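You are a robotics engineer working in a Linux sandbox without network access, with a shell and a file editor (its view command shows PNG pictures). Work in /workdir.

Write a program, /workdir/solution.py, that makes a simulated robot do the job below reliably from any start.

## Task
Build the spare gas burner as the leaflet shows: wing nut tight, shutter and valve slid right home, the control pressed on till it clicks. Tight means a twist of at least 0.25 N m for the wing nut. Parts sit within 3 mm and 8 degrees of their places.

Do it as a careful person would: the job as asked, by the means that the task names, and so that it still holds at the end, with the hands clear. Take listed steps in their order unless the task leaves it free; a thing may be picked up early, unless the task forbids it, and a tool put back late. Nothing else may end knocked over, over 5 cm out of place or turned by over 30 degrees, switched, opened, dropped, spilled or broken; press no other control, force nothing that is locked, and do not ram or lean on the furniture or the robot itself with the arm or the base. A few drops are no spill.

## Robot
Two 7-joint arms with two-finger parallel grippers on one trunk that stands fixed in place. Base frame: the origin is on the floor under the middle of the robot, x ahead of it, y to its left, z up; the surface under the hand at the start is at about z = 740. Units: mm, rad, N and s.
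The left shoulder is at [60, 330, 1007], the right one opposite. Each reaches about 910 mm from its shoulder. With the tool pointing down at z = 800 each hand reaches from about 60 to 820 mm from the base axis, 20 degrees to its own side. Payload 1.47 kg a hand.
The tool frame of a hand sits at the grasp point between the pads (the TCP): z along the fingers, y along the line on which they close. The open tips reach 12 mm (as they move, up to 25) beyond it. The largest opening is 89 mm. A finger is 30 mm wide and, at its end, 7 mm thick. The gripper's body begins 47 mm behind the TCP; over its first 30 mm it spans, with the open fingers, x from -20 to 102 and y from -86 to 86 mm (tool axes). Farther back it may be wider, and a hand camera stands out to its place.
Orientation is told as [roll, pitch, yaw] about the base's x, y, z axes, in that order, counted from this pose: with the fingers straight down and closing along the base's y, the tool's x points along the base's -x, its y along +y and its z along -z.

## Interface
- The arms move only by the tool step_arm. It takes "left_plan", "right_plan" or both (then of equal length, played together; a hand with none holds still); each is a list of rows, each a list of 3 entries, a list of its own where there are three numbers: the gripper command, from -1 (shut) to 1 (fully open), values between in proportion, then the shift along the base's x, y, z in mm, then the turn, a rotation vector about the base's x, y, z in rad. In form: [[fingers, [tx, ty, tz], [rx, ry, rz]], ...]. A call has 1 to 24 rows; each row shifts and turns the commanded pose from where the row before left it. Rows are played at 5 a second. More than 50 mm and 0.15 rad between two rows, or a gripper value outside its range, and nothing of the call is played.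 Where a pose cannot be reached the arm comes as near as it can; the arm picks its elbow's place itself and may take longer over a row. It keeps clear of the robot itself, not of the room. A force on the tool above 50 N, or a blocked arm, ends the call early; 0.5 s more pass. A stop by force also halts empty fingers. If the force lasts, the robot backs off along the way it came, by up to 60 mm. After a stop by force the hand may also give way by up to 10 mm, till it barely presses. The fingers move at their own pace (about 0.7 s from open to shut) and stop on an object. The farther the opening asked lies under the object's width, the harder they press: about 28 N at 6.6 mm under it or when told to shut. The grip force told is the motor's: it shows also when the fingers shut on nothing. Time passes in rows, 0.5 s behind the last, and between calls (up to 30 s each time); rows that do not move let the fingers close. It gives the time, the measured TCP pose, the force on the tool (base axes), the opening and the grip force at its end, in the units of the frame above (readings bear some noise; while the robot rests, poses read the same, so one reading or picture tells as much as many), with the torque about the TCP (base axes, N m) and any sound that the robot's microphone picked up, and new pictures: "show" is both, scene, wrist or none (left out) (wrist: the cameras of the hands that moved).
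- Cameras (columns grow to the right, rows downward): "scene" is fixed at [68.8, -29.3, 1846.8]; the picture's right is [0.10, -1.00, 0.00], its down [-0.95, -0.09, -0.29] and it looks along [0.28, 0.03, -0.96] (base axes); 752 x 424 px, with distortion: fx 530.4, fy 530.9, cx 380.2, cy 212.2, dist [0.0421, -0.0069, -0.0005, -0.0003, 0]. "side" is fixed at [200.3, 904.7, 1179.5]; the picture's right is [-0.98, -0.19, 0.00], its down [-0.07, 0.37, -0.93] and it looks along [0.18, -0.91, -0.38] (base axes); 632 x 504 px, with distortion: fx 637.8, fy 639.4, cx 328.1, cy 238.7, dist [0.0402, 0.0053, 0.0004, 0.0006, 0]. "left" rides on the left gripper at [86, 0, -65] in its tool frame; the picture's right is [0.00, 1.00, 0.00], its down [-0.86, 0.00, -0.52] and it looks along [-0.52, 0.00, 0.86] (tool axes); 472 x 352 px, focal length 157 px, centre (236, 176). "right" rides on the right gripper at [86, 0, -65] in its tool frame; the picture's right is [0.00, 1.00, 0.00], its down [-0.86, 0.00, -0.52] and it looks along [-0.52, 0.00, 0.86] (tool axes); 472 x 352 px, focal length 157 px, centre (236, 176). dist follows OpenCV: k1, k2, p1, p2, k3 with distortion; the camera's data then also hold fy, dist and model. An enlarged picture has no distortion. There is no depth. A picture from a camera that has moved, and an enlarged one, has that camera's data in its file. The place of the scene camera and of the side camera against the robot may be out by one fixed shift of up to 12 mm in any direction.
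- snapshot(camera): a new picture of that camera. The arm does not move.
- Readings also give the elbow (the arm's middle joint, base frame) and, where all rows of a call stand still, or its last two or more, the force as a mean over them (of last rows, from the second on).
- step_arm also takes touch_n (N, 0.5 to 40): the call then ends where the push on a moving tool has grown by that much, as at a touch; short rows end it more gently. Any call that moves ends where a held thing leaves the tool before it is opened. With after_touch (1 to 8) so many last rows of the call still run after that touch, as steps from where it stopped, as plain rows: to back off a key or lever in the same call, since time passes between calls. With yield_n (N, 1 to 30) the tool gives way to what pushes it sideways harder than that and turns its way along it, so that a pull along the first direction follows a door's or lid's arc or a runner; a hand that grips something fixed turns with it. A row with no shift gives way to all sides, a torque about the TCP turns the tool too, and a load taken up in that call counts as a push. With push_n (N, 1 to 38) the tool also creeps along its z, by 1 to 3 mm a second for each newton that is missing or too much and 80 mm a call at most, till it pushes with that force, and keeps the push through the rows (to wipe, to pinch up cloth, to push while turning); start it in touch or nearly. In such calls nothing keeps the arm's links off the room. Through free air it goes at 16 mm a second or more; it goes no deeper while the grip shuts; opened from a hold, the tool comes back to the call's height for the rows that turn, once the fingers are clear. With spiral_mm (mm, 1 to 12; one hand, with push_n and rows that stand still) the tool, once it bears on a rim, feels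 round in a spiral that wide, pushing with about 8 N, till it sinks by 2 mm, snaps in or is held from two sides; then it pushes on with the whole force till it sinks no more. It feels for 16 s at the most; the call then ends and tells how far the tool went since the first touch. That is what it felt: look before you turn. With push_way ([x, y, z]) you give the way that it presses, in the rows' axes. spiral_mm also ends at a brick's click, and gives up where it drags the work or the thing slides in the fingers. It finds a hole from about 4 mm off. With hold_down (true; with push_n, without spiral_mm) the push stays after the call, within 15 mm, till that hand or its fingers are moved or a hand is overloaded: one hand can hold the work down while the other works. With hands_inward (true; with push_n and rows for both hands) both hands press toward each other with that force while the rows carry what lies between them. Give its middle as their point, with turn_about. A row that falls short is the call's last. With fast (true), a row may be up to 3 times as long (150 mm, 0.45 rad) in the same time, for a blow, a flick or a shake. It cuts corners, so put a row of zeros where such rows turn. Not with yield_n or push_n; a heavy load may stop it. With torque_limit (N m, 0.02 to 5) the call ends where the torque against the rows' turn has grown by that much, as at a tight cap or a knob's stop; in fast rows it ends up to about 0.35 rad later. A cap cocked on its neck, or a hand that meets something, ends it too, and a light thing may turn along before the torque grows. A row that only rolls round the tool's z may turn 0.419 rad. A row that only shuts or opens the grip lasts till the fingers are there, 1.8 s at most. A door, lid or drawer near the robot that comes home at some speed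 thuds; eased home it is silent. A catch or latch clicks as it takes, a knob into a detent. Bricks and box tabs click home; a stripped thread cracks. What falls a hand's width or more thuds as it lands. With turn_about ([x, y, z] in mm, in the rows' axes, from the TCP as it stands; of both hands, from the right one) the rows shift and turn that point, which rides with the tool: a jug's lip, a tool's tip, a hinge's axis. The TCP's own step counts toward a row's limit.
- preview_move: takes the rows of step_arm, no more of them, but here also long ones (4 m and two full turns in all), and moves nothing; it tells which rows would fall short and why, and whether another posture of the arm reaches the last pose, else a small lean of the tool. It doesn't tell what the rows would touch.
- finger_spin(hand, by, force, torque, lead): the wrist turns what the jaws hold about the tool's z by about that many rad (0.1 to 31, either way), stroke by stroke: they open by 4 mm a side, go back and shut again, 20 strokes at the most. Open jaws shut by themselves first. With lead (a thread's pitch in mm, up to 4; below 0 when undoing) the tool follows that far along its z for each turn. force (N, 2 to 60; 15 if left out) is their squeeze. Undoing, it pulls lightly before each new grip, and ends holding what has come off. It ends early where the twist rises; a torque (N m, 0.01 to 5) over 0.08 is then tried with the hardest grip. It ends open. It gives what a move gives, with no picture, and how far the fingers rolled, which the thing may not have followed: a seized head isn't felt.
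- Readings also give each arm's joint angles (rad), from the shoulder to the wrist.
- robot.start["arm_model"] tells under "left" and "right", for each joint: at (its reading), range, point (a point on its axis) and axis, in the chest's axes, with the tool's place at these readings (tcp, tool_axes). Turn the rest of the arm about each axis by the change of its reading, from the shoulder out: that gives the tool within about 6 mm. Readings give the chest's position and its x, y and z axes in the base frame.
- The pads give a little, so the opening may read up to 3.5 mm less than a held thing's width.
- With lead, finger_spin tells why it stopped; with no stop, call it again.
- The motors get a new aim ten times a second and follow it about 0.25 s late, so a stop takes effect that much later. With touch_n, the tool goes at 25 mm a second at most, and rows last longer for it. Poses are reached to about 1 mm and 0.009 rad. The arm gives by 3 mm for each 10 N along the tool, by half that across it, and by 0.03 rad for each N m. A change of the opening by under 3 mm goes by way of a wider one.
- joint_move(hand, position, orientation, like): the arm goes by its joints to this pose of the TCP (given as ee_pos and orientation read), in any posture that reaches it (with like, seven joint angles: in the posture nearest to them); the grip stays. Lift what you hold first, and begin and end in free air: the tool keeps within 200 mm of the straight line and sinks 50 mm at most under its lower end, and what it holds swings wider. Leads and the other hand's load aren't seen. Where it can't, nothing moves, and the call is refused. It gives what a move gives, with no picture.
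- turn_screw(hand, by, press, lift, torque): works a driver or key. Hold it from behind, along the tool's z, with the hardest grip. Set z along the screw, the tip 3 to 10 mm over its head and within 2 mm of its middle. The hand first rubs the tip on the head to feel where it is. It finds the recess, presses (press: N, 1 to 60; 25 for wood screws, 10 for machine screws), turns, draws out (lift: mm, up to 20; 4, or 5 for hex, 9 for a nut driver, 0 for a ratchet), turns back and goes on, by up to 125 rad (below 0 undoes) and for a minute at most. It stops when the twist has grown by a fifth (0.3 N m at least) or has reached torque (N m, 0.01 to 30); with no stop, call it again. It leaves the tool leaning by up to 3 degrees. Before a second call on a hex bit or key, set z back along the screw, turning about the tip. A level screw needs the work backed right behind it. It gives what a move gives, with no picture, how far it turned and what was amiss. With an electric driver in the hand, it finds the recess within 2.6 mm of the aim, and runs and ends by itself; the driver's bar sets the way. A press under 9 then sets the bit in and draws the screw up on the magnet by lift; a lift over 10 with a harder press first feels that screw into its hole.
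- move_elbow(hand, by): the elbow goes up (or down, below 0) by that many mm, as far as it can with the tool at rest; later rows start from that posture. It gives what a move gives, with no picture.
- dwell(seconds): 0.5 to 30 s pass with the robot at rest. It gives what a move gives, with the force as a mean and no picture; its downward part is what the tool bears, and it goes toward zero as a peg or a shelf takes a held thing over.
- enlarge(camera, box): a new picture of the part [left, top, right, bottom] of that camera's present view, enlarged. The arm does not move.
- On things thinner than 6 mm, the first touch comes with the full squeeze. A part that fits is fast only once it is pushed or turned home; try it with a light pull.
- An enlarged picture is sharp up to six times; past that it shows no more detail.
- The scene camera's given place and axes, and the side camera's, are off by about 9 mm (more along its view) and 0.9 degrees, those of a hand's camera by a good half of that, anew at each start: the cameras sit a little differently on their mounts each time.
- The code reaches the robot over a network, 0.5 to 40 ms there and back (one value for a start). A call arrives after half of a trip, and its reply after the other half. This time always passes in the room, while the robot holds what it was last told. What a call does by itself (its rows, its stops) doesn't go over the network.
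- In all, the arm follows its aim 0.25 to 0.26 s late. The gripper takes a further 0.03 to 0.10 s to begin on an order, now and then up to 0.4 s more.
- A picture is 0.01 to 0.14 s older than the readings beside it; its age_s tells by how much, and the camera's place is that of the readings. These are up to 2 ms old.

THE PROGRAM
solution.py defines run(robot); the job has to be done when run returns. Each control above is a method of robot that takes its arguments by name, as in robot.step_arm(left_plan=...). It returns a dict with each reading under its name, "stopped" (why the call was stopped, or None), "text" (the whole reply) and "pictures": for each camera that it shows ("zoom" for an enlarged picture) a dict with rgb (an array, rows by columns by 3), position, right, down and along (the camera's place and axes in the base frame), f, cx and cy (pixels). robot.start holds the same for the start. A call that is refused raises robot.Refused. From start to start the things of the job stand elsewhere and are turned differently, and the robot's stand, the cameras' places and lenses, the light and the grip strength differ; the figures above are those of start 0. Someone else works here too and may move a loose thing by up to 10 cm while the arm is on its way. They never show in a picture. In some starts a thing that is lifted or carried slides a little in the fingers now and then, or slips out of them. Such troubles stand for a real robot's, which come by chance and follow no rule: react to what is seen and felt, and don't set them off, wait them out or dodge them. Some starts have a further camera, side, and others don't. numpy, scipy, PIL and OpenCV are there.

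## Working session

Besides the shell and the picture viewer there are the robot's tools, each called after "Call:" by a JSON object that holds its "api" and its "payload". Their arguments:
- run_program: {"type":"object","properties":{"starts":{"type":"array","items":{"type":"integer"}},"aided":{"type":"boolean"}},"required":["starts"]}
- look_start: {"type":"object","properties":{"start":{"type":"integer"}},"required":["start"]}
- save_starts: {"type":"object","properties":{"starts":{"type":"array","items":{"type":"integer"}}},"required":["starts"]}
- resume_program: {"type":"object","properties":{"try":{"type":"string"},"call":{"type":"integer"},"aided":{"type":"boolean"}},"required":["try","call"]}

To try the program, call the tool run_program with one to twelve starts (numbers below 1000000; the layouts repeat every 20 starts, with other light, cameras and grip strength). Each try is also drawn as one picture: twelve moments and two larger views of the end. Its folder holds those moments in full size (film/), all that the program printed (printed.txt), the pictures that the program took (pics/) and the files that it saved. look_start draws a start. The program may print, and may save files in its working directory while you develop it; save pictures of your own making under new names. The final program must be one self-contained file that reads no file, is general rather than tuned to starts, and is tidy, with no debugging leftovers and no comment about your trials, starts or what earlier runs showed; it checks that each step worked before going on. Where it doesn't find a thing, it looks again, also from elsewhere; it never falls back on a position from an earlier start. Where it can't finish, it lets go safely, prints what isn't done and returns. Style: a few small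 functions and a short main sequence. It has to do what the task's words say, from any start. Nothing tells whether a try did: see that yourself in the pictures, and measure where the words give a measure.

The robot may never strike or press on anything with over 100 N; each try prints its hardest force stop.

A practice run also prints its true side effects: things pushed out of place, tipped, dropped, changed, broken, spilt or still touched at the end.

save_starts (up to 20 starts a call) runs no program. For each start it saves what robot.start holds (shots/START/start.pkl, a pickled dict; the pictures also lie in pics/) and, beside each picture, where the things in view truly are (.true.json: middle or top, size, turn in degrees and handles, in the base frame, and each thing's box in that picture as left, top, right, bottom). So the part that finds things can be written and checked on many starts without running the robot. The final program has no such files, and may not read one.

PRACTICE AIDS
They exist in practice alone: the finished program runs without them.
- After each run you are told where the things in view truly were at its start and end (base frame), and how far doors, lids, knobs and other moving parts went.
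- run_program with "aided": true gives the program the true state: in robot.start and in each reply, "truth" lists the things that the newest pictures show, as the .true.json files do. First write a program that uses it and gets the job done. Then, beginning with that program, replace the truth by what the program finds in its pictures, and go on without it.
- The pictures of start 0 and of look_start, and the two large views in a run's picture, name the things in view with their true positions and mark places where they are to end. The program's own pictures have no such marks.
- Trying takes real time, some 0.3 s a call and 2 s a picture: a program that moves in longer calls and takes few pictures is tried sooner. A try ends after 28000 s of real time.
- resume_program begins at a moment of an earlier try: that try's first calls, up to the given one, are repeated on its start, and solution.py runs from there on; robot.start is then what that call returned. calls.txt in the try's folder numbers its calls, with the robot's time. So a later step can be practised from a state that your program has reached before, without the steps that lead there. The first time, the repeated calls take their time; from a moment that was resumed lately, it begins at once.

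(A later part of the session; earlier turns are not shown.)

```bash
cd /workdir && cat src/c_vision.py src/d_arm.py
```

```text
# ---------------------------------------------------------------- seeing

ON_BENCH = np.array([30, 30, 1e-3, 1e-5, 1e-5, 0.5])
LOOSE = np.array([30, 30, 10, 0.03, 0.03, 0.5])
TUMBLED = np.array([30, 30, 10, 0.3, 0.3, 0.5])
MOUNT_PLAY = np.array([5, 5, 8, 0.01, 0.01, 0.01])
WORK_AREA = np.array([(190, 860), (-680, 680)])
PATCHES = 16
COLOURS = {
    "bench": lambda red, blue, light: (abs(red) < 0.12) & (abs(blue) < 0.13) & (light > -0.85),
    "paper": lambda red, blue, light: (blue > 0.03) & (light > -0.3),
    "dark": lambda red, blue, light: (light < -0.9) & (red < 0.3) | (light < 0) & (blue > 0.12) & (red < 0.1),
    "steel": lambda red, blue, light: (blue > 0.07) & (red < 0.1) & (light > -1.1),
    "brass": lambda red, blue, light: (blue < -0.13) & (red < 0.35) | (light > 0.15) & (blue < 0.1),
    "wood": lambda red, blue, light: (red > 0.12) & (red < 0.6) & (blue < -0.05),
    "red": lambda red, blue, light: (red > 0.3) & (blue > -0.15),
}


def sample(image, pixels):
    return cv2.remap(image, pixels.astype(np.float32), None, cv2.INTER_LINEAR, borderMode=cv2.BORDER_REPLICATE)


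def camera_pose(picture):
    pose = shift(*picture["position"])
    pose[:3, :3] = Rotation.from_matrix(np.c_[picture["right"], picture["down"], picture["along"]]).as_matrix()
    return pose


class View:
    """A picture of a hand camera, with the pose of the hand that took it."""

    def __init__(self, picture, arm):
        self.arm, self.tool = arm, arm.pose
        self.fingers = Shape([block(*box) for box in hand_boxes(arm.opening)[:-2]], 1000)
        self.image = cv2.GaussianBlur(np.asarray(picture["rgb"], np.float32), (0, 0), 0.9)
        self.grain = max(3.0 * np.median(length(self.image[::4, 2:] - self.image[::4, :-2])) / 2, 1.5)
        self.f, self.centre = picture["f"], np.array([picture["cx"], picture["cy"]]) - 0.5

    @property
    def camera(self):
        return self.tool @ self.arm.bracket @ self.arm.mount

    def project(self, points):
        local = carry(inverse(self.camera), points)
        return local[..., :2] / np.maximum(local[..., 2:], 1) * self.f + self.centre

    def shows(self, points, others=()):
        """Which points are in the picture and hidden neither by the fingers nor by the other things."""
        pixels = self.project(points)
        shown = np.all((pixels > 3) & (pixels < np.array(self.image.shape[1::-1]) - 4), 1)
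        for shape, pose in [(self.fingers, self.tool), *others]:
            back = inverse(pose)
            shown[shown] = shape.cast(carry(back, self.camera[:3, 3]), carry(back, points[shown]))[1] < 1.5
        return shown

    def match(self, shape, pose, others, spread):
        """Seeks the picture's edges across the shape's, some `spread` mm to each side.

        Gives the edge points, the way across each, how far off the seen edge is (mm) and how clear it is (0 to 1).
        """
        camera = self.camera
        chosen = shape.visible_edges(carry(inverse(pose), camera[:3, 3]))[0]
        chosen = chosen[self.shows(carry(pose, shape.points[chosen]), others)]
        points = carry(pose, shape.points[chosen])
        if not len(points):
            return points, points, np.zeros(0), np.zeros(0)
        pixels, local = self.project(points), carry(inverse(camera), points)
        along = unit(self.project(points + 0.1 * shape.tangents[chosen] @ pose[:3, :3].T) - pixels)
        across, scale = along[:, ::-1] * [1, -1], self.f / local[:, 2]
        width = np.maximum(spread * scale, 1.2)[:, None]
        steps = np.arange(-int(2.5 * width.max()) - 3, int(2.5 * width.max()) + 4)
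        lines = [sample(self.image, (pixels + k * along)[:, None] + steps[:, None] * across[:, None]) for k in (-2, 0, 2)]
        slope = length(sum(lines)[:, 2:] - sum(lines)[:, :-2]) / 6
        before, here, after, steps = slope[:, :-2], slope[:, 1:-1], slope[:, 2:], steps[2:-2]
        square = length(lines[2] - lines[0])[:, 2:-2] / 4 < 0.4 * here
        merit = ((here >= before) & (here > after) & (here > self.grain) & square) * here ** 0.4
        merit = merit * np.exp(-0.5 * (steps / width) ** 2)
        best = np.arange(len(points)), merit.argmax(1)
        before, here, after = before[best], here[best], after[best]
        miss = steps[best[1]] + np.clip(0.5 * (before - after) / (before - 2 * here + after - 1e-6), -0.5, 0.5)
        ways = np.c_[across, -np.sum(across * local[:, :2], 1) / local[:, 2]] @ camera[:3, :3].T
        return points, ways, miss / scale, (merit[best] > 0) * np.minimum(here / (4 * self.grain), 1)

    def from_above(self, low, high, height, cell, others=()):
        """The picture laid on the level plane at that height, and which of its cells nothing known covers."""
        x, y = np.meshgrid(np.arange(low[0], high[0], cell), np.arange(low[1], high[1], cell))
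        points = np.dstack([x, y, np.full_like(x, height)])
        pixels = self.project(points)
        blur = 0.4 * cell * self.f / (self.camera[2, 3] - height)
        free = np.ones(self.image.shape[:2], np.float32)
        for shape, pose in [(self.fingers, self.tool), *others]:
            triangles = carry(pose, shape.triangles)
            ahead = np.all(carry(inverse(self.camera), triangles)[..., 2] > 1, 1)
            for triangle in self.project(triangles[ahead]):
                cv2.fillConvexPoly(free, np.clip(triangle, -30000, 30000).astype(np.int32), 0)
        free[[0, -1]] = free[:, [0, -1]] = 0
        return sample(cv2.GaussianBlur(self.image, (0, 0), blur), pixels), sample(free, pixels) > 0.99

    def tints(self, image):
        """Redness, blueness and lightness against the bench's colour."""
        y = np.clip(self.camera[1, 3], -250, 250)
        colours, shown = self.from_above((330, y - 330), (690, y + 330), BENCH, 10)
        colours = colours[shown]
        bench = np.median(colours[colours[:, 0] >= np.median(colours[:, 0])], 0)
        red, green, blue = np.moveaxis(np.log((image + 6) / (bench + 6)), -1, 0)
        return red - green, blue - green, green


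def trust(miss, clarity, spread):
    return 4 * clarity / (1 + (miss / (0.6 * spread)) ** 2)


def levers(frame, points, ways):
    """How each edge point moves across its edge for a shift along, and a turn about, the frame's axes."""
    return np.c_[ways @ frame[:3, :3], np.cross(points - frame[:3, 3], ways) @ frame[:3, :3]]


def fit(shape, pose, views, others=(), slack=ON_BENCH, frame=None, spread=3.0, tolerance=0.6):
    """Draws the shape onto the pictures' edges; slack is how far it may shift and turn in the frame's axes.

    Gives the pose and the share of its edges that the pictures bear out.
    """
    frame = shift(*pose[:3, 3]) if frame is None else frame
    in_frame, total = inverse(frame) @ pose, np.zeros(6)
    for spread in np.geomspace(spread, tolerance, 4 + int(0.8 * spread / tolerance)):
        points, ways, miss, clarity = map(np.concatenate, zip(*[v.match(shape, pose, others, spread) for v in views]))
        if len(points) < 20:
            return pose, 0.0
        rows, step = levers(frame, points, ways), np.zeros(6)
        for _ in range(3):
            weighted = rows.T * trust(miss - rows @ step, clarity, spread)
            step = np.linalg.solve(weighted @ rows + np.diag(slack ** -2.0), weighted @ miss - total / slack ** 2)
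        total += step
        pose = frame @ nudged(np.eye(4), total) @ in_frame
    return pose, np.mean((clarity > 0) & (np.abs(miss - rows @ step) < tolerance))


def best_fit(shape, pose, views, guesses, frame=None, **options):
    """The best of the fits that begin at the pose nudged by each guess, in the frame's axes."""
    frame = shift(*pose[:3, 3]) if frame is None else frame
    starts = [frame @ nudged(np.eye(4), np.array(guess, float)) for guess in guesses]
    return max((fit(shape, start @ inverse(frame) @ pose, views, frame=start, **options) for start in starts), key=lambda f: f[1])


def calibrate(arm, views, shape, pose):
    """Finds how the camera sits on the hand, from pictures of one thing on the bench. Gives that thing's pose."""
    def misses(steps):
        arm.mount = nudged(np.eye(4), steps[:6])
        points = carry(nudged(pose, np.r_[steps[6:8], 0, 0, 0, steps[8]]), shape.points[::20])
        return np.concatenate([(view.project(points) - pixels).ravel() for view, pixels in seen])

    steps = np.zeros(9)
    for spread in (7, 3, 1.5):
        start = nudged(pose, np.r_[steps[6:8], 0, 0, 0, steps[8]])
        fits = [fit(shape, start, [view], slack=LOOSE, spread=spread) for view in views]
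        seen = [(view, view.project(carry(found, shape.points[::20])))
                for view, (found, score) in zip(views, fits) if score > 0.6 * max(s for _, s in fits)]
        steps = least_squares(lambda s: np.r_[misses(s), s[:6] / MOUNT_PLAY], steps, x_scale="jac", loss="soft_l1").x
        arm.mount = nudged(np.eye(4), steps[:6])
    return fit(shape, start, views)


def edge_maps(image, grain):
    """For eight directions, how well an edge of that direction shows at or next to each cell."""
    dx, dy = (cv2.Sobel(image, cv2.CV_32F, *order, scale=1 / 8) for order in ((1, 0), (0, 1)))
    double = np.sum((dx + 1j * dy) ** 2, 2)
    clarity = np.clip((np.sqrt(np.abs(double)) - 0.7 * grain) / 9, 0, 1)
    maps = [clarity * np.maximum(-np.cos(np.angle(double) - k * PI / 4), 0) ** 2 for k in range(8)]
    return np.array([0.7 * cv2.dilate(m, np.ones((3, 3))) + 0.3 * m for m in maps], np.float32)


def template(shape, pose, eye, height):
    """Where the shape's edges, its inside and the bench round it fall on a level plane, seen from the eye."""
    def flat(points):
        rays = carry(pose, points) - eye
        return eye[:2] + rays[:, :2] * (height - eye[2]) / rays[:, 2:]

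    local_eye = carry(inverse(pose), eye)
    chosen, outline = shape.visible_edges(local_eye)
    points, tangents = shape.points[chosen], shape.tangents[chosen]
    along = flat(points + 0.1 * tangents) - flat(points)
    direction = np.round(np.arctan2(along[:, 1], along[:, 0]) * 8 / PI).astype(int) % 8
    aside = unit(np.cross(tangents, points - local_eye))[outline]
    near, far = (np.r_[points[outline] + k * aside, points[outline] - k * aside] for k in shape.radius * np.array([0.05, 0.14]))
    return (flat(points), direction, flat(near[shape.cast(local_eye, near)[0] >= 0]),
            flat(far[shape.cast(local_eye, far)[0] < 0]))


def search(shape, colours, attitudes, area, view, others):
    """Tries the shape in each attitude all over the area. Gives (merit, pose) of each patch's best try."""
    cell, eye = np.clip(shape.radius / 20, 1.2, 8), view.camera[:3, 3]
    height, half = min(carry(attitudes[0], shape.middle)[2], BENCH + 55), int(np.ceil(max(30, 0.3 * min(shape.radius, 150)) / cell))
    ahead, margin = unit(view.camera[:2, 2]), 2 * shape.radius + 2 * half * cell
    patches = np.array(list(itertools.product(*[np.arange(a + half * cell, b + half * cell, 2 * half * cell) for a, b in area])))
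    patches = patches[np.abs((patches - eye[:2]) @ ahead - 140) < 200]
    if not len(patches):
        return []
    origin = patches.min(0) - margin
    image, shown = view.from_above(origin, patches.max(0) + margin, height, cell, others)
    tints = view.tints(image)
    own = (np.any([COLOURS[colour](*tints) for colour in colours], 0) & shown).astype(np.float32)
    layers = np.concatenate([edge_maps(image, view.grain), [own, COLOURS["bench"](*tints)]]) * shown
    window = np.lib.stride_tricks.sliding_window_view(layers, (2 * half + 1,) * 2, (1, 2))

    def mean_at(layer, points):
        x, y = np.clip(np.round((points - origin) / cell).astype(int) - half, 0, np.array(window.shape[2:0:-1]) - 1).T
        return window[layer, y, x].sum(0) / max(len(x), 1)

    def attempt(patch, attitude):
        pose = shift(*patch - carry(attitude, shape.middle)[:2]) @ attitude
        edge, direction, inside, around = template(shape, pose, eye, height)
        merit = 0.6 * mean_at(direction, edge) + 0.2 * mean_at(8, inside) + 0.2 * mean_at(9, around)
        row, column = np.unravel_index(merit.argmax(), merit.shape)
        return merit.max(), shift((column - half) * cell, (row - half) * cell) @ pose

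    size = int(shape.radius / cell)
    promise = cv2.blur(own, (int(1.5 * size),) * 2) * cv2.blur(layers[9], (4 * size,) * 2) ** 2
    columns, rows = ((patches - origin) / cell).astype(int).T
    promise = cv2.dilate(promise, np.ones((2 * half + 1,) * 2))[rows, columns]
    return [max((attempt(patches[k], attitude) for attitude in attitudes), key=lambda t: t[0])
            for k in np.argsort(-promise)[:PATCHES] if promise[k] > 0.01]


# ---------------------------------------------------------------- the arms

STILL = np.zeros(6)
FULL_STRETCH = 640.0
UPPER_ARM, FOREARM, WRIST_ASIDE, WRIST_BACK = 298.0, 351.0, 76.0, 247.0


class Setback(Exception):
    """A step went wrong; another attempt may mend it."""


class Arm:
    """One arm with its gripper and camera."""

    def __init__(self, robot, readings, name):
        self.robot, self.readings, self.name = robot, readings, name
        self.side = 1 if name == "left" else -1
        self.shoulder = np.add(robot.start["chest position"], (60, 330 * self.side, 0))
        self.home = shift(350, 560 * self.side, 1020) @ turn(z=1.9 * self.side) @ DOWN
        self.lens = robot.snapshot(camera=name)["pictures"][name]
        self.bracket = inverse(self.pose) @ camera_pose(self.lens)
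        self.mount, self.asked = np.eye(4), OPEN

    @property
    def pose(self):
        pose = shift(*self.readings[self.name + "_ee_pos"])
        pose[:3, :3] = Rotation.from_euler("xyz", self.readings[self.name + "_orientation"]).as_matrix()
        return pose @ DOWN

    @property
    def opening(self):
        return self.readings[self.name + "_width"]

    @property
    def holding(self):
        return self.asked == 0 and self.opening > 2

    @property
    def wound(self):
        """Whether the shoulder has drifted toward a posture from which the arm cannot stretch."""
        return abs(self.readings[self.name + "_joint angles"][2]) > 0.8

    @property
    def force(self):
        return np.array(self.readings[self.name + "_wrist_force"])

    @property
    def torque(self):
        return self.readings[self.name + "_torque"][2]

    def play(self, steps, opening=None, **options):
        """Plays the steps (shift and turn) as rows. Gives why they were stopped, or None."""
        self.asked = self.asked if opening is None else min(opening, OPEN)
        grip = float(np.clip(2 * self.asked / OPEN - 1, -1, 1))
        rows = [[grip, [float(v) for v in step[:3]], [float(v) for v in step[3:]]] for step in steps]
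        for first in range(0, len(rows), 24):
            self.readings.update(self.robot.step_arm(**{self.name + "_plan": rows[first:first + 24]}, **options))
            if self.readings["stopped"]:
                break
        if "left the tool" in (self.readings["stopped"] or ""):
            raise Setback("it slipped out of the fingers")
        return self.readings["stopped"]

    def bearing(self, pose):
        """The direction of the wrist from the shoulder."""
        x, y = (carry(pose, (0, 0, -WRIST_BACK)) - self.shoulder)[:2]
        return np.arctan2(y, x)

    def posture(self, pose):
        """The places of elbow and wrist joint at that pose, with the elbow up."""
        elbow, behind = self.shoulder, carry(pose, (0, 0, -WRIST_BACK))
        for _ in range(2):
            wrist = behind + WRIST_ASIDE * unit(pose[:3, :2] @ ((elbow - behind) @ pose[:3, :2]))
            span, way = length(wrist - self.shoulder), unit(wrist - self.shoulder)
            along = np.clip((UPPER_ARM ** 2 - FOREARM ** 2 + span ** 2) / (2 * span), -UPPER_ARM, UPPER_ARM)
            elbow = self.shoulder + along * way + np.sqrt(UPPER_ARM ** 2 - along ** 2) * unit((0, 0, 1) - way[2] * way)
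        return elbow, wrist

    def stretch(self, pose):
        return length(self.posture(pose)[1] - self.shoulder)

    def twist(self, pose):
        """The last joint's angle, 0 to 2 pi: its stops lie where the camera faces the elbow."""
        x, y = (self.posture(pose)[0] - pose[:3, 3]) @ pose[:3, :2]
        return self.side * np.arctan2(y, x) % (2 * PI)

    def strain(self, pose):
        """How awkward the pose is: above 1 near the ends of the arm's reach and of its wrist's turn and bend."""
        elbow, wrist = self.posture(pose)
        stretch, twist = length(wrist - self.shoulder), abs(self.twist(pose) - 3.05)
        bend = np.linalg.det([unit(wrist - elbow), pose[:3, 2], turn(z=self.bearing(pose))[:3, 1]])
        return ((max(stretch - 540, 0) / 100) ** 2 + max(stretch - FULL_STRETCH, 125 - stretch, 0) + (twist / 2.7) ** 4
                + 30 * max(twist - 2.6, 0) + 60 * max(0.15 - bend, 0) + 3 * (1 + pose[2, 2]))

    def within_reach(self, pose):
        """The pose, drawn toward the shoulder as far as need be."""
        for _ in range(80):
            if self.stretch(pose) > FULL_STRETCH:
                pose = shift(*4 * unit((self.shoulder - pose[:3, 3])[:2])) @ pose
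        return pose

    def yaw(self, pose):
        """The hand's turn about the vertical, counted so that it jumps only at the last joint's stops."""
        rough = self.bearing(pose) + self.side * self.twist(pose)
        rest = turn(z=-rough) @ pose @ DOWN
        return rough + np.arctan2(rest[1, 0] - rest[0, 1], rest[0, 0] + rest[1, 1])

    def path(self, start, goal):
        """Poses along a straight line; the hand turns the way round that keeps off the last joint's stops."""
        yaws = [self.yaw(start), self.yaw(goal)]
        leans = [step_between(DOWN, turn(z=-yaw) @ p)[3:] for yaw, p in zip(yaws, (start, goal))]
        travel = goal[:3, 3] - start[:3, 3]
        count = int(max(length(travel) / 30, (abs(yaws[1] - yaws[0]) + length(leans[1] - leans[0])) / 0.14)) + 1
        return [shift(*start[:3, 3] + s * travel) @ turn(z=yaws[0] + s * (yaws[1] - yaws[0]))
                @ turn(*leans[0] + s * (leans[1] - leans[0])) @ DOWN for s in np.linspace(0, 1, count + 1)]

    def move(self, *goals, **options):
        """Moves through the goals in free air."""
        steps = [step_between(a, b) for leg in itertools.pairwise([self.pose, *goals]) for a, b in itertools.pairwise(self.path(*leg))]
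        if self.play(steps + [STILL], **options):
            raise Setback(self.readings["stopped"])

    def swing(self, goal):
        """Goes to the pose by the joints, into the posture with the elbow up, if there is a way."""
        angles = Rotation.from_matrix((goal @ DOWN)[:3, :3]).as_euler("xyz")
        like = [float(-self.side * self.bearing(goal)), 0.2, 0.0, 2.0, 0.0, 1.0, float(self.twist(goal) - PI)]
        before = self.readings[self.name + "_joint angles"]  # dev
        with contextlib.suppress(self.robot.Refused):
            self.readings.update(self.robot.joint_move(hand=self.name, position=goal[:3, 3].tolist(),
                                                       orientation=angles.tolist(), like=like))
        note("swing", self.name, before, self.readings[self.name + "_joint angles"], like[0], like[6])

    def settle(self, goal, held=np.eye(4)):
        """Brings the tool, or what it holds, as near to the goal as the arm's smallest steps allow."""
        for _ in range(6):
            error = step_between(self.pose @ held, goal)
            if length(error[3:]) > 0.012:
                step = step_between(self.pose, goal @ inverse(held))
            else:
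                step = np.r_[np.round(error[:3]) * (np.abs(error[:3]) > 0.58), 0, 0, 0]
            if not step.any():
                return note("      err", _, error)
            if length(step[:3]) > 40 or length(step[3:]) > 0.5:
                raise Setback(f"the {self.name} arm did not get where it was sent")
            self.slide(step, 10)
        note("      unsettled", error)

    def slide(self, way, touch):
        """Moves straight by that way, or till something resists with `touch` N. Tells whether something did."""
        step = np.r_[way, 0, 0, 0][:6]
        count = int(max(length(step[:3]) / 3, length(step[3:]) / 0.1)) + 1
        return self.play([step / count] * count, touch_n=touch)

    def lean(self, way, force):
        """Creeps along the way till the tool presses with that force."""
        for _ in range(6):
            if -self.force @ way < force:
                self.play([np.r_[way, 0, 0, 0], STILL, STILL])

    def spin(self, angle, stride=0.3, **options):
        """Turns about the vertical. Tells whether something stopped that."""
        count = int(abs(angle) / stride) + 1
        return self.play([(0, 0, 0, 0, 0, angle / count)] * count, **options)

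    def enlarged(self, box):
        return self.robot.enlarge(camera=self.name, box=[int(v) for v in box])["pictures"]["zoom"]

    def look(self, points):
        """An enlarged picture of these points and a little round them."""
        size = np.array(self.lens["rgb"].shape[1::-1])
        local = carry(inverse(self.pose @ self.bracket @ self.mount), points)
        pixels = np.clip(local[:, :2] / np.maximum(local[:, 2:], 1) * self.lens["f"] + size / 2, 0, size)
        extent = size * np.clip(np.max((1.15 * np.ptp(pixels, axis=0) + 16) / size), 1 / 6, 1)
        corner = np.clip((pixels.min(0) + pixels.max(0) - extent) / 2, 0, size - extent)
        return View(self.enlarged([*corner, *corner + extent]), self)

    def panorama(self):
        """The camera's whole view, put together from four enlarged pictures."""
        whole = self.robot.snapshot(camera=self.name)["pictures"][self.name]
        rows, columns = whole["rgb"].shape[:2]
        image = cv2.resize(whole["rgb"], None, fx=2, fy=2)
        for left, top in itertools.product((0, columns // 2), (0, rows // 2)):
            tile = self.enlarged((left, top, left + columns // 2, top + rows // 2))
            scale = 2 * whole["f"] / tile["f"]
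            place = [[scale, 0, 2 * whole["cx"] - 0.5 - scale * (tile["cx"] - 0.5)],
                     [0, scale, 2 * whole["cy"] - 0.5 - scale * (tile["cy"] - 0.5)]]
            warped = cv2.warpAffine(tile["rgb"], np.array(place), (2 * columns, 2 * rows), borderMode=cv2.BORDER_REPLICATE)
            quarter = np.s_[2 * top:2 * top + rows, 2 * left:2 * left + columns]
            image[quarter] = np.minimum(warped[quarter] * (image[quarter].mean() / warped[quarter].mean()), 255)
        return View(dict(tile, rgb=image, f=2 * whole["f"], cx=2 * whole["cx"], cy=2 * whole["cy"]), self)
```

```bash
cd /workdir && cat src/e_scene.py src/f_plan.py
```

```text
# ---------------------------------------------------------------- where things are

SUPPORTS = [f"pot support {k}" for k in (1, 2, 3, 4)]
SEARCH_ORDER = ["stand", "leaflet", "wind shield", "holder", "casting", "drip pan", "flame ring", "cap", "shutter rest",
                "valve", "control", "wing nut", "shutter", *SUPPORTS]
LOOK_ALIKES = {
    "wind shield": [(0, 0, 0, 0, 0, k * PI / 18) for k in range(36)],
    "valve": [STILL, (0, 0, 0, 0, 0, PI)],
    "holder": [(0, y, 0, 0, 0, 0) for y in (0, -44, 44)],
    "leaflet": [(0, y, 0, 0, 0, 0) for y in range(-150, 151, 15)],
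}
SEEN, GLIMPSED = 0.4, 0.33


def best_views(views, shape, pose, count=2):
    """The pictures that show the place best; more of them for a large thing."""
    middle = carry(pose, shape.middle)
    return sorted(views, key=lambda view: length(carry(view.camera, (0, 0, 350)) - middle))[:count + int(shape.radius / 80)]


def ways_to_lie(name, attitudes, stride):
    """The attitudes, each at every turn about the vertical that looks different."""
    poses = []
    for attitude in attitudes:
        alike = sum(abs((attitude @ spin @ inverse(attitude))[2, 2] - 1) < 1e-6 for spin in kind(name).spins)
        poses += [turn(z=yaw) @ attitude for yaw in np.arange(0, 2 * PI / alike - 0.1, stride)]
    return poses


class Scene:
    """Where each thing was last seen, what rides on what, and where else a handled part might be."""

    def __init__(self):
        self.poses, self.hints = {}, {}
        self.riders = {"shutter": ("shutter rest", SHUTTER_ON_REST),
                       **{name: ("holder", slot @ turn(y=-0.03)) for name, slot in zip(SUPPORTS, HOLDER_SLOTS)}}

    def load(self, name):
        """The thing and all that rides on it, with their poses in its frame."""
        return {name: UPRIGHT, **{rider: pose for rider, (base, pose) in self.riders.items() if base == name}}

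    def remember(self, name, pose):
        self.poses.update({member: pose @ place for member, place in self.load(name).items()})

    def forget(self, name):
        self.riders.pop(name, None)
        for member in self.load(name):
            self.poses.pop(member, None)

    def frame(self, base):
        return self.poses[base] if base else UPRIGHT

    def middle(self, name):
        return carry(self.poses[name], kind(name).shape.middle)

    def corners(self, name):
        return carry(self.poses[name], kind(name).shape.corners)

    def obstacles(self, but):
        return np.concatenate([np.zeros((0, 3))] + [carry(pose, kind(name).shape.points[::2])
                                                    for name, pose in self.poses.items() if name != but])

    def near(self, point, radius, but=None):
        """The shapes and poses of the things that are near enough to hide something at that point."""
        return [(kind(name).shape, pose) for name, pose in self.poses.items()
                if name != but and length(self.corners(name) - point).min() < radius + 60]

    def refit(self, name, views, guesses=(STILL,), **options):
        """Corrects the thing's pose from the pictures. Gives the share of its edges that they bear out."""
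        shape, before = kind(name).shape, self.poses[name]
        others = self.near(self.middle(name), shape.radius, name)
        pose, score = best_fit(shape, before, views, guesses, others=others, **options)
        note("fit", name, pose, score, views, before)
        if score > SEEN:
            self.remember(name, spun_like(pose, before) if is_round(name) else pose)
        return score

    def candidates(self, name, solids, views, area):
        """The likeliest poses of a thing on the bench, with their merits."""
        attitudes = ways_to_lie(name, kind(name).attitudes[:None if name in self.hints else 1], PI / 18)
        if name == "leaflet":
            attitudes = [turn(z=yaw) @ attitudes[0] for yaw in np.arange(-0.2, 0.21, 0.04)]
            area = self.poses["stand"][:2, 3:] + [(180, 440), (-350, 350)]
        coarse = Shape(solids, kind(name).shape.radius / 14)
        known = [(kind(other).shape, pose) for other, pose in self.poses.items()]
        tries = [found for view in views for found in search(coarse, kind(name).colours, attitudes, area, view, known)]
        return sorted(tries, key=lambda found: -found[0])[:10]

    def locate(self, name, views, area=WORK_AREA, least=GLIMPSED):
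        """Seeks a thing in the pictures, apart from those that are known."""
        solids = [carry(pose, solid) for member, pose in self.load(name).items() for solid in kind(member).solids]
        shape, close = Shape(solids, kind(name).shape.radius / 25), area is not WORK_AREA

        def fitted(pose, guesses=(STILL,)):
            middle = carry(pose, shape.middle)
            options = dict(others=self.near(middle, shape.radius), spread=max(5, shape.radius / 25), tolerance=1.2,
                           slack=TUMBLED if close and name in self.hints else ON_BENCH, frame=shift(*middle))
            chosen = best_views(views, shape, pose, 4 if close else 2)
            return max((fit(shape, pose @ nudged(UPRIGHT, guess), chosen, **options) for guess in guesses), key=lambda f: f[1])

        tries = self.candidates(name, solids, views, area) + [(0.7, pose) for pose in self.hints.get(name, [])]
        if tries:
            merit, pose, _ = max(((merit, *fitted(pose)) for merit, pose in tries), key=lambda f: f[0] + (1 + 3 * close) * f[2])
            pose, score = fitted(pose, LOOK_ALIKES.get(name, [STILL]))
            note("locate", name, float(merit), float(score), carry(pose, shape.middle), pose[2, :3], [v.no for v in views][0])
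            if score > least:
                self.remember(name, pose)

    def take_stock(self, views, area=WORK_AREA, wanted=None):
        """Checks that the things in the area are where they were last seen, and seeks those that are not."""
        for name in [name for name in self.poses if name not in self.riders and name != wanted]:
            if np.all(np.abs(self.middle(name)[:2] - area.mean(1)) < np.ptp(area, axis=1) / 2):
                if self.refit(name, best_views(views, kind(name).shape, self.poses[name]), tolerance=1.2) < GLIMPSED:
                    self.forget(name)
        if wanted in self.poses:
            self.hints.setdefault(wanted, []).append(self.poses[wanted])
            self.forget(wanted)
        for name in SEARCH_ORDER:
            if name not in self.poses and name not in self.riders and (name == "stand" or "stand" in self.poses):
                self.locate(name, views, area)

    def offset(self, place):
        """How far the part's middle is from where it belongs, in the axes of its base, and the angle that it is off."""
        shape, pose = kind(place.name).shape, inverse(self.frame(place.base)) @ self.poses[place.name]
        turned = [pose @ spin for spin in kind(place.name).spins]
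        if len(turned) > 1:
            turned = [spun_like(one, place.seat) for one in turned]
        return (carry(pose, shape.middle) - carry(place.seat, shape.middle),
                min(length(step_between(place.seat, one)[3:]) for one in turned))

    def seated(self, place):
        away, angle = self.offset(place)
        note("seated", place.name, away, float(np.degrees(angle)))
        return length(away) < 3 and angle < np.radians(7)

    def started(self, place):
        """Whether the part is already on the last stretch of its way in."""
        (away, angle), way = self.offset(place), np.array(place.route[-1])
        return angle < 0.2 and length(away - way * np.clip(away @ way / (way @ way), -0.2, 0.9)) < 4


# ---------------------------------------------------------------- planning

# A place: the part, what it goes on, its pose there, the offsets by which it comes in, the push that it may
# need (N), and how far short of the pose it may come to rest when pushed.
Place = namedtuple("Place", "name base seat route push short")
Plan = namedtuple("Plan", "arm grasp origin goal")
STEPS = [
    Place("drip pan", "stand", shift(z=40), [(0, 0, 79)], 4, 2),
    Place("casting", "stand", shift(z=43), [(0, 0, 62)], 8, 2),
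    Place("flame ring", "stand", shift(z=76), [(0, 0, 8)], 5, 1.6),
    Place("cap", "stand", shift(z=93), [(0, 0, 26)], 5, 2),
    Place("wing nut", "stand", shift(z=106.8), [(0, 0, 12)], 4, 8.6),
    Place("wind shield", "stand", shift(z=40), [(0, 0, 43)], 5, 2.5),
    Place("shutter", "stand", shift(123.5, 0, 69) @ ALONG_X, [(25, 0, 0.7)], 6, 2.5),
    Place("valve", "stand", shift(150.3, 0, 40), [(22, 0, 10), (22, 0, 0)], 9, 2.5),
    Place("control", "stand", shift(150.3, 0, 87.3), [(0, 0, 14)], 4, 7),
] + [Place(name, "stand", socket @ shift(z=42), [(0, 0, 31)], 6, 3) for name, socket in zip(SUPPORTS, SOCKETS)]
EASY, DETOUR, HOPELESS = 5.0, 4.0, 60.0


def gap(tool, opening, points):
    """The least distance between the hand and the points."""
    boxes = np.array(hand_boxes(opening))
    local = carry(inverse(tool), points)
    local = local[(length(local[:, :2]) < 125) & (local[:, 2] < 40), None]
    return np.maximum(boxes[:, ::2] - local, local - boxes[:, 1::2]).max(2).min(initial=50)


def effort(scene, place, arm, grasp, obstacles):
    """How hard it is to hold the part so at that place; and the place, with the part spun the easiest way."""
    options = [(HOPELESS, place)]
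    for spin in kind(place.name).spins:
        tool = scene.frame(place.base) @ place.seat @ spin @ grasp.tool
        if tool[2, 2] < -0.5 and carry(tool, hand_corners(grasp.width))[:, 2].min() > BENCH - 1.5:
            strain = max(arm.strain(tool), arm.strain(shift(z=place.route[0][2] + 12) @ tool))
            if strain < min(cost for cost, _ in options):
                room = gap(tool, grasp.opening, obstacles)
                options.append((strain + (max(12 - room, 0) / 10) ** 3 + 3 * max(-room, 0) + grasp.cost / 2,
                                place._replace(seat=place.seat @ spin)))
    return min(options, key=lambda option: option[0])


def resting_places(scene, name, obstacles):
    """Free places where the part could be set down, to be taken anew or by the other hand."""
    shape = kind(name).shape
    spots = np.array(list(itertools.product(range(290, 700, 15), range(-480, 481, 15))))
    room = np.minimum(cdist(spots, obstacles[:, :2]).min(1) - shape.radius, 70)
    places = []
    for wish in (scene.middle(name)[:2], (420, 0), (480, 250), (480, -250)):
        best = np.argmax(room - length(spots - wish) / 5)
        if room[best] > 8:
            places += [Place(name, None, shift(*spots[best] - carry(way, shape.middle)[:2]) @ way, [(0, 0, 6)], 4, 4)
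                       for way in ways_to_lie(name, kind(name).attitudes, PI / 4)]
    if name in SUPPORTS and "holder" in scene.poses:
        for slot, spin in itertools.product(HOLDER_SLOTS, ROUND[::6]):
            head = carry(scene.poses["holder"] @ slot @ spin, shape.points[shape.points[:, 2] > 60])
            if cdist(head, obstacles).min() > 10:
                places.append(Place(name, "holder", slot @ spin, [(0, 0, 35)], 5, 4))
    return places


def make_plan(scene, arms, step):
    """The hand, grasp and goal of the part's next move: to its seat, or to where it can be taken better."""
    holds, obstacles = list(itertools.product(arms, kind(step.name).grasps)), scene.obstacles(step.name)
    origin = Place(step.name, None, scene.poses[step.name], [(0, 0, 35 if step.name in SUPPORTS else 6)], 4, 4)

    def weigh(places):
        options = [[effort(scene, place, *hold, obstacles) for hold in holds] for place in places]
        costs = np.array([[cost for cost, _ in row] for row in options])
        moves = (costs[:, None] + costs).min(2) + DETOUR
        to_go = np.r_[moves[:-1, -1], 0]
        for _ in range(3):
            to_go = np.minimum(to_go, (moves + to_go).min(1))
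        goal = 1 + np.argmin(moves[0, 1:] + to_go[1:])
        hold = np.argmin(costs[0] + costs[goal])
        note("plan", step.name, holds[hold][0].name, hold % len(kind(step.name).grasps), costs[0, hold], costs[goal, hold], to_go[goal], places[goal].base)
        return moves[0, goal] - DETOUR, to_go[goal], Plan(*holds[hold], options[0][hold][1], options[goal][hold][1])

    cost, rest, plan = weigh([origin, step])
    if cost > EASY and not scene.started(step):
        cost, rest, plan = weigh([origin, *resting_places(scene, step.name, obstacles), step])
    if cost + rest >= HOPELESS:
        raise Setback("no hand can take it as it lies")
    return plan
```

```bash
cd /workdir && cat src/g_job.py dev_log.py dev_run.py
```

```text
# ---------------------------------------------------------------- the work

ATTEMPTS = 9
TIGHT = 0.42
SURVEYS = [(0, 0), (110, 60), (-90, -60)]
WINGS = grasps((0, 0, 11.8), 3.8, [0])[0]
ON_STUD = np.array([0.02, 0.02, 3, 1e-4, 1e-4, 0.5])
IN_FINGERS = np.array([2.0, 1.0, 2.0, 0.05, 0.1, 0.05])
SLIDES = np.array([STILL] + [sign * row for row in np.diag([2.5, 2, 2.5, 0, 0.06, 0])[[0, 1, 2, 4]] for sign in (1, -1)])


def headroom(body, things, floor):
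    """How far these points must rise to be well above the floor and above the things near them."""
    near = cdist(body[:, :2], things[:, :2]) < 35
    return max(np.max(np.where(near, things[:, 2], floor).max(1, initial=floor) + 20 - body[:, 2]), 0)


class Fitter:
    """Works with both arms, one at a time."""

    def __init__(self, robot):
        readings = dict(robot.start)
        self.arms = [Arm(robot, readings, name) for name in ("left", "right")]
        self.scene, self.troubles = Scene(), (Setback, robot.Refused)

    def travel(self, arm, goal, load=None, opening=None):
        """Takes the hand over what is in the way to the goal; a load is carried no higher than need be."""
        body = hand_corners(round(arm.opening))
        if load:
            body = np.r_[body, carry(inverse(arm.pose) @ self.scene.poses[load], kind(load).shape.points[::8])]
        things, path = self.scene.obstacles(load), arm.path(arm.pose, goal)
        heights = [pose[2, 3] + headroom(carry(pose, body), things, BENCH + (10 if load else 130)) for pose in path]
        heights = maximum_filter1d(heights, 3)
        heights = np.minimum(np.maximum.accumulate(heights), np.maximum.accumulate(heights[::-1])[::-1])
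        path = [arm.within_reach(shift(z=height - pose[2, 3]) @ pose) for height, pose in zip(heights, path)]
        arm.move(path[0])
        arm.move(*path[1:], opening=opening)
        if not load and (arm.wound or apart(arm.pose, path[-1]) > 12):
            arm.swing(path[-1])
        if apart(arm.pose, path[-1]) > 12:
            note("SHORT", step_between(arm.pose, path[-1]), arm.stretch(path[-1]), arm.twist(path[-1]), arm.readings[arm.name + "_joint angles"])
            raise Setback(f"the {arm.name} arm did not get where it was sent")
        arm.move(goal, touch_n=8)

    def park(self, arm):
        if apart(arm.pose, arm.home) > 30:
            with contextlib.suppress(Setback):
                self.travel(arm, arm.home)
            arm.swing(arm.home)

    def go(self, arm, goal, load=None, opening=None):
        """Travels to the goal, once the other arm is out of the way."""
        self.park(self.arms[arm is self.arms[0]])
        self.travel(arm, goal, load, opening)

    def look_around(self, ahead=0, aside=0):
        """Pictures of the whole bench."""
        views = []
        for arm, y in itertools.product(self.arms, (410, 190, -30)):
            pose = shift(470 + ahead, (y + aside) * arm.side, BENCH + 285 - max(ahead, 0) / 2)
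            self.go(arm, arm.within_reach(pose @ turn(z=arm.side * PI / 2) @ DOWN), opening=OPEN)
            views.append(arm.panorama())
        return views

    def look_from_all_sides(self, arm, middle, points):
        """Four pictures of the points, with the hand turning over their middle."""
        above, views = shift(*middle[:2], BENCH + 190), []
        for twist, aside in ((0.8, 60), (2.3, -10), (3.8, 60), (5.3, -10))[::1 if arm.twist(arm.pose) < PI else -1]:
            pose = above @ turn(z=arm.bearing(above @ DOWN) + arm.side * twist) @ shift(aside) @ DOWN
            while gap(pose, OPEN, self.scene.obstacles(None)) < 15 and pose[0, 3] > 300:
                pose = shift(-15, 0, 3) @ pose
            self.go(arm, arm.within_reach(pose), opening=OPEN)
            views.append(arm.look(points))
        return views

    def get_ready(self):
        """Finds the stand, learns from it how the cameras sit on the hands, and finds all else."""
        scene = self.scene
        for arm in self.arms:
            arm.swing(arm.home)
        for offset in SURVEYS:
            if "stand" not in scene.poses:
                views = self.look_around(*offset)
                scene.locate("stand", views, least=0.15)
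        if "stand" not in scene.poses:
            raise Setback("the stand is not to be seen")
        for arm in self.arms[::-1]:
            sides = self.look_from_all_sides(arm, carry(scene.poses["stand"], (25, 0, 0)), scene.corners("stand"))
            scene.poses["stand"], score = calibrate(arm, sides, kind("stand").shape, scene.poses["stand"])
            note("fit", "stand", scene.poses["stand"], score, sides, scene.poses["stand"])
            note("camera", arm.name, step_between(np.eye(4), arm.mount))
        scene.take_stock(views)

    def look_closely(self, name, spot):
        """Seeks the part anew round that spot, however it may lie."""
        arm, area = self.arms[int(spot[1] < 0)], np.add.outer(spot[:2], (-135, 135))
        box = list(itertools.product(*area, [BENCH + 10]))
        self.scene.take_stock(self.look_from_all_sides(arm, spot, box), area, name)

    def find(self, name):
        """Looks all over the bench, from other places each time, till the part and the stand are known."""
        scene = self.scene
        for offset in SURVEYS:
            if not {name, "stand"} <= set(scene.poses):
                scene.take_stock(self.look_around(*offset))
                if name in scene.poses and name in scene.hints:
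                    self.look_closely(name, scene.middle(name))
        if not {name, "stand"} <= set(scene.poses):
            raise Setback(f"the {name} is not to be seen")

    def approach(self, step):
        """Brings a hand over the part and sees from there that it lies as thought. Gives the plan for it."""
        scene, name = self.scene, step.name
        for _ in range(3):
            plan = arm, grasp, origin, _ = make_plan(scene, self.arms, step)
            scene.poses[name] = origin.seat
            self.go(arm, arm.within_reach(origin.seat @ grasp.tool @ shift(z=-65)), opening=grasp.opening)
            if scene.refit(name, [arm.look(scene.corners(name))], LOOK_ALIKES.get(name, [STILL])[:2], spread=4) < SEEN:
                break
            if apart(origin.seat, scene.poses[name]) < 6:
                return plan._replace(origin=origin._replace(seat=scene.poses[name]))
        raise Setback("it is not where it was seen before")

    def grip(self, plan):
        """Closes the fingers on the part. Gives its pose in the tool's frame."""
        arm, grasp, origin, _ = plan
        tool = origin.seat @ grasp.tool
        tool = shift(z=max(BENCH + 1 - carry(tool, hand_corners(grasp.width))[:, 2].min(), 0)) @ tool
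        between = carry(inverse(grasp.tool), kind(origin.name).shape.points)
        back = tip_reach(grasp.width) + 6 - between[length(between[:, :2]) < 50, 2].min()
        arm.move(tool @ shift(z=-back), touch_n=6)
        arm.settle(tool @ shift(z=-back))
        if arm.slide((back - 2) * tool[:3, 2], 6):
            raise Setback("the fingers met something")
        arm.settle(tool)
        arm.play([STILL], 0)
        note("grip", arm.opening, arm.force, arm.readings[arm.name + "_joint angles"], arm.twist(arm.pose) - PI)
        if abs(arm.opening - grasp.width - 0.3) > 2.4:
            arm.play([STILL], grasp.opening)
            raise Setback("the fingers did not close on it as they should")
        return inverse(tool) @ origin.seat

    def regard(self, arm, name, held):
        """Sees how the part sits in the fingers now."""
        self.scene.poses[name] = arm.pose @ held
        for scale in (1, 4):
            view = arm.look(self.scene.corners(name))
            if self.scene.refit(name, [view], scale * SLIDES, slack=IN_FINGERS, frame=arm.pose @ shift(z=15)) > 0.68:
                break
        return inverse(arm.pose) @ self.scene.poses[name]

    def bring(self, arm, held, origin, goal):
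        """Lifts the part and carries it to where its way in begins."""
        scene, name = self.scene, goal.name
        arm.move(shift(z=origin.route[0][2] + 6) @ arm.pose, touch_n=15)
        scene.poses[name] = arm.pose @ held
        entry = shift(*goal.route[0]) @ goal.seat
        self.go(arm, scene.frame(goal.base) @ shift(z=12) @ entry @ inverse(held), name)
        note("carried", arm.opening, arm.force, arm.readings[arm.name + "_joint angles"], arm.twist(arm.pose) - PI)
        held = self.regard(arm, name, held)
        if goal.base and scene.refit(goal.base, [arm.look(scene.corners(goal.base))], tolerance=0.9) < GLIMPSED:
            raise Setback(f"the {goal.base} is not where it was")
        arm.settle(scene.frame(goal.base) @ entry, held)
        return held

    def feed(self, arm, held, place, goal, way):
        """Slides the held part along the way to the goal; where it catches, it is tried again a little aside."""
        across = unit(np.cross(way, (1, 0.1, 0.1)))
        for k in range(16):
            short = max(step_between(arm.pose @ held, goal)[:3] @ way, 0) + 2 * (k > 0)
            aside = 0.6 * np.sqrt(k) * turn(*2.4 * k * way)[:3, :3] @ across
            arm.settle(shift(*aside - short * way) @ goal, held)
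            stop = arm.slide(way * (short + 3 + place.push / 3), place.push)
            note("after", step_between(arm.pose @ held, goal), arm.force, bool(stop))
            held = self.regard(arm, place.name, held)
            if step_between(arm.pose @ held, goal)[:3] @ way < place.short:
                return held
        arm.slide(-way * max(length(place.route[-1]) - short, 3), 15)
        raise Setback("it does not go in")

    def put_in(self, arm, held, place, offsets):
        """Feeds the part from each of these offsets to the next, and then to its seat."""
        poses = [self.scene.frame(place.base) @ shift(*offset) @ place.seat for offset in (*offsets, (0, 0, 0))]
        for start, goal in itertools.pairwise(poses):
            way = unit(goal[:3, 3] - start[:3, 3])
            if place.name == "valve" and abs(way[2]) < 0.5:
                goal = shift(z=(arm.pose @ held)[2, 3] + 0.9 - goal[2, 3]) @ goal
            held = self.feed(arm, held, place, goal, way)
        return held

    def take_wings(self, arm, height):
        """Pinches the wings of the nut on the stud, with the wrist wound back. Gives the nut's height."""
        scene = self.scene
        nut = scene.poses["wing nut"] = spun_like(scene.poses["stand"] @ shift(z=height), scene.poses["wing nut"])
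        tool = min((nut @ spin @ WINGS.tool for spin in TWO_WAYS), key=lambda t: abs(3.05 + arm.side - arm.twist(t)))
        arm.play([STILL], 52)
        arm.spin(arm.side * (arm.twist(tool) - arm.twist(arm.pose)), 0.4)
        guesses = [(0, 0, 0, 0, 0, angle) for angle in (0, 0.3, -0.3)]
        if scene.refit("wing nut", [arm.look(scene.corners("wing nut"))], guesses, slack=ON_STUD) < SEEN:
            raise Setback("it is not on the stud")
        arm.settle(scene.poses["wing nut"] @ inverse(nut) @ tool)
        arm.play([STILL], 0)
        return scene.poses["wing nut"][2, 3] - BENCH

    def screw(self, arm):
        """Runs the nut down by half turns, then tightens it while the wrist measures the twist."""
        height = self.scene.poses["wing nut"][2, 3] - BENCH
        for _ in range(30):
            held = inverse(arm.pose) @ self.scene.poses["wing nut"]
            room = arm.twist(arm.pose) - 0.45 if arm.side > 0 else 2 * PI - 0.6 - arm.twist(arm.pose)
            stop = arm.spin(-min(room, PI), torque_limit=0.15, **({"push_n": 3} if height > 112 else {}))
            note("stroke", round(room, 2), height, arm.force, arm.torque, arm.opening)
            twists = [0, 0]
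            while stop and len(twists) < 16 and np.mean(twists[-2:]) < TIGHT:
                arm.play([(0, 0, 0, 0, 0, -0.05), STILL, STILL])
                twists.append(arm.torque)
            note("tighten", twists[2:])
            self.scene.poses["wing nut"] = arm.pose @ held
            if np.mean(twists[-2:]) >= TIGHT:
                return print(f"wing nut: tightened with {twists[-1]:.2f} N m")
            height = self.take_wings(arm, height - 0.5)
        raise Setback("it does not get tight")

    def press(self, arm, held, place):
        """Presses the control down till it clicks."""
        for force in (18, 24):
            for _ in range(10):
                arm.play([(0, 0, -1, 0, 0, 0), (0, 0, -1, 0, 0, 0), STILL, STILL])
                note("press", arm.force, (arm.pose @ held)[:3, 3])
                if any(sound in arm.readings["text"] for sound in ("snap", "click")):
                    return print("control: heard it click")
                if arm.force[2] > force:
                    break
            held = self.regard(arm, place.name, held)
            away, angle = self.scene.offset(place)
            if away[2] < 1 and angle < 0.1:
                return
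        arm.slide((0, 0, 8), 40)
        raise Setback("it does not click")

    def fasten(self, arm, held, step):
        if step.name == "wing nut":
            self.screw(arm)
        if step.name == "control":
            self.press(arm, held, step)
            arm.lean(np.array([0, 0, 1.0]), -4)
        if step.name in ("shutter", "valve", "control"):
            arm.lean(-self.scene.poses["stand"][:3, 0], 3)
            note("leant", arm.force)

    def release(self, plan, place):
        """Lets go, backs off, and sees where the part has come to rest."""
        arm, scene, name = plan.arm, self.scene, place.name
        arm.play([STILL], plan.grasp.opening)
        views = [arm.look(scene.corners(name))]
        arm.move(arm.within_reach(arm.pose @ shift(z=-60)), touch_n=6)
        if place.base:
            scene.refit(place.base, [arm.look(scene.corners(place.base))], tolerance=0.9)
        if scene.refit(name, views + [arm.look(scene.corners(name))], slack=LOOSE) < SEEN:
            raise Setback("it did not stay where it was put")
        if place.base:
            scene.riders[name] = place.base, inverse(scene.poses[place.base]) @ scene.poses[name]

    def move_part(self, step, plan):
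        """Takes the part to the plan's goal; where that fails, it is set down again where it was."""
        scene, (arm, _, origin, goal) = self.scene, plan
        started, held = scene.started(step), self.grip(plan)
        scene.riders.pop(step.name, None)
        scene.hints[step.name] = [origin.seat, scene.frame(goal.base) @ goal.seat]
        try:
            if not started:
                held = self.bring(arm, held, origin, goal)
            held = self.put_in(arm, held, goal, goal.route[-1:] if started else goal.route)
            if goal.base == "stand":
                self.fasten(arm, held, step)
        except self.troubles as trouble:
            note("TROUBLE", trouble)
            scene.poses[step.name] = arm.pose @ held
            if arm.holding and not ("stand" in scene.poses and scene.started(step)):
                self.put_in(arm, self.bring(arm, held, origin, origin), origin, origin.route)
            raise
        self.release(plan, goal)

    def let_go(self):
        for arm in self.arms:
            if arm.asked == 0:
                with contextlib.suppress(*self.troubles):
                    arm.play([STILL], arm.opening + 14)
                    arm.move(arm.pose @ shift(z=-30), touch_n=8)

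    def mount(self, step):
        """Tries till the part is seen in its place; after a setback it is sought anew."""
        scene, name, fastened = self.scene, step.name, False
        for attempt in range(ATTEMPTS):
            if attempt % 3 == 2:
                scene.take_stock(self.look_around())
            self.find(name)
            spot = scene.middle(name)
            try:
                plan, fastened = self.approach(step), False
                self.move_part(step, plan)
                fastened = plan.goal.base == "stand"
                if fastened and not scene.seated(step):
                    raise Setback("it does not seem to sit right")
            except self.troubles as trouble:
                print(f"{name}: {trouble}")
                note("SETBACK", name, trouble)
                self.let_go()
                now = scene.middle(name) if name in scene.poses else spot
                self.look_closely(name, now + unit(spot - now) * min(length(spot - now) / 2, 70))
            if fastened and {name, "stand"} <= set(scene.poses) and scene.seated(step):
                scene.riders[name] = "stand", inverse(scene.poses["stand"]) @ scene.poses[name]
                return
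        raise Setback(f"the {name} could not be put in")


import pickle, time, traceback
CUR=[''];LOG=[];NOTES=[];TXT=[];ROBOT=[]
_vi=View.__init__
def _vinit(self,picture,arm):
    _vi(self,picture,arm)
    p=dict(picture);p['rgb']=cv2.imencode('.png',np.asarray(p['rgb']))[1]
    self.no=len(LOG);LOG.append(dict(picture=p,name=arm.name,pose=arm.pose,opening=arm.opening,mount=arm.mount,bracket=arm.bracket))
View.__init__=_vinit
np.set_printoptions(legacy='1.25',suppress=True,linewidth=170,precision=3)
def _f(x):
    if isinstance(x,np.ndarray) and x.shape==(6,): return '[%.1f %.1f %.1f | %.1f %.1f %.1f]'%(*x[:3],*np.degrees(x[3:]))
    if isinstance(x,np.ndarray) and x.shape==(3,): return '[%.1f %.1f %.1f]'%tuple(x)
    if isinstance(x,float): return '%.2f'%x
    return str(x)
CALLS=[0,0];T0=time.time()
def note(*a):
    if a[0]=='fit':
        _,name,pose,score,views,old=a;NOTES.append((name,pose,score,[v.no for v in views],old))
        a=('  fit',name,[v.no for v in views],float(score),pose[:3,3],'moved',step_between(old,pose))
    TXT.append(f'{CALLS[0]} {CALLS[1]:.1f} '+' '.join(map(_f,a)))
class Spy:
    def __init__(s,r): s.r=r;s.truth={}
    def __getattr__(s,k):
        v=getattr(s.r,k)
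        if k in('start','Refused'): return v
        def call(**kw):
            CALLS[0]+=1;out=v(**kw)
            if 'truth' in out: s.truth=out['truth']
            snd=[l for l in out.get('text','').split('\n') if 'sound' in l.lower() or 'heard' in l.lower()]
            if snd: note('   SOUND',snd)
            if 'time' in out: CALLS[1]=out['time']
            if out.get('stopped'):
                note('   stop:',out['stopped'][:110])
                if 'left the tool' in out['stopped']:
                    h='left' if 'left hand' in out['stopped'] else 'right'
                    CALLS[0]+=2;s.r.dwell(seconds=1.5);o=s.r.snapshot(camera=h);cv2.imwrite(f'drop{CALLS[0]}.png',o['pictures'][h]['rgb'][:,:,::-1])
                    note('DROP at',out[h+'_ee_pos'],out[h+'_width'],o[h+'_width'] if h+'_width' in o else '',[(t['name'],t['centre'],t['tilt']) for t in o.get('truth',[]) if CUR[0].rstrip(' 1234') in t['name']])
            return out
        return call
def dump():
    pickle.dump(LOG,open('log.pkl','wb'));pickle.dump(NOTES,open('notes.pkl','wb'));open('notes.txt','w').write('\n'.join(TXT)+'\n')
    print('calls',CALLS[0],'real',round(time.time()-T0),'cpu',round(time.process_time()))
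def tr_note(robot,tag,cam):
    note(tag,[(t['centre'],t['yaw'],t['tilt']) for t in robot.snapshot(camera=cam).get('truth',[]) if t['name'].endswith(CUR[0].rstrip(' 1234')) and t['centre'][2] not in(793,827)])
def run(robot):
    robot=Spy(robot);S={};rng=np.random.default_rng(int(np.asarray(robot.start['pictures']['scene']['rgb']).sum()) if not RESUME else 0)
    todrop=set(DROPS);mv=Arm.move
    def move(arm,*goals,**o):
        if CUR[0] in todrop and arm.holding and len(goals)>3:
            todrop.discard(CUR[0]);k=int(rng.uniform(*SPAN)*len(goals))+1
            steps=[step_between(a,b) for leg in itertools.pairwise([arm.pose,*goals[:k+2]]) for a,b in itertools.pairwise(arm.path(*leg))]
            if len(steps)>6: arm.play(steps[:-6]);steps=steps[-6:]
            g=min(2*(arm.opening+12)/OPEN-1,1)
            arm.readings.update(robot.step_arm(**{arm.name+'_plan':[[g if i>=len(steps)-3 else -1,s[:3].tolist(),s[3:].tolist()] for i,s in enumerate(steps)]}))
            arm.play([STILL]*4,arm.opening);arm.asked=0;arm.readings[arm.name+'_width']=1.0
            tr_note(robot,'TESTDROP '+CUR[0]+' '+_f(arm.pose[:3,3]),arm.name);raise Setback('test drop')
        return mv(arm,*goals,**o)
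    Arm.move=move
    try:
        work=Fitter(robot);first=0;sc=work.scene
        if RESUME:
            first,sc.poses,sc.riders,mounts=pickle.loads(RESUME)
            for a,m in zip(work.arms,mounts): a.mount,a.bracket=m;a.asked=a.opening
        else: work.get_ready()
        for i,step in list(enumerate(STEPS))[first:LAST]:
            S[i]=(CALLS[0],pickle.dumps((i,sc.poses,sc.riders,[(a.mount,a.bracket) for a in work.arms])))
            CUR[0]=step.name
            try: work.mount(step)
            except Setback as e:
                print('FAILED',e);note('FAILED',e)
                if i in (1,2,3,7): break
        for arm in work.arms: work.park(arm)
    except Exception: print(traceback.format_exc()[-300:]);note(traceback.format_exc())
    dump();pickle.dump(S,open('states.pkl','wb'));pickle.dump(STOCK,open('stock.pkl','wb'))
STOCK=[];_ts=Scene.take_stock
def _take(self,views,area=WORK_AREA,wanted=None):
    STOCK.append(pickle.dumps((self.poses,self.riders,self.hints,[v.no for v in views],None if area is WORK_AREA else area,wanted)));_ts(self,views,area,wanted)
Scene.take_stock=_take
_print=print
def print(*a):
    if 'tightened' in str(a) or 'click' in str(a) or 'test drop' in str(a): note(*a)
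    else: _print(*a)
```

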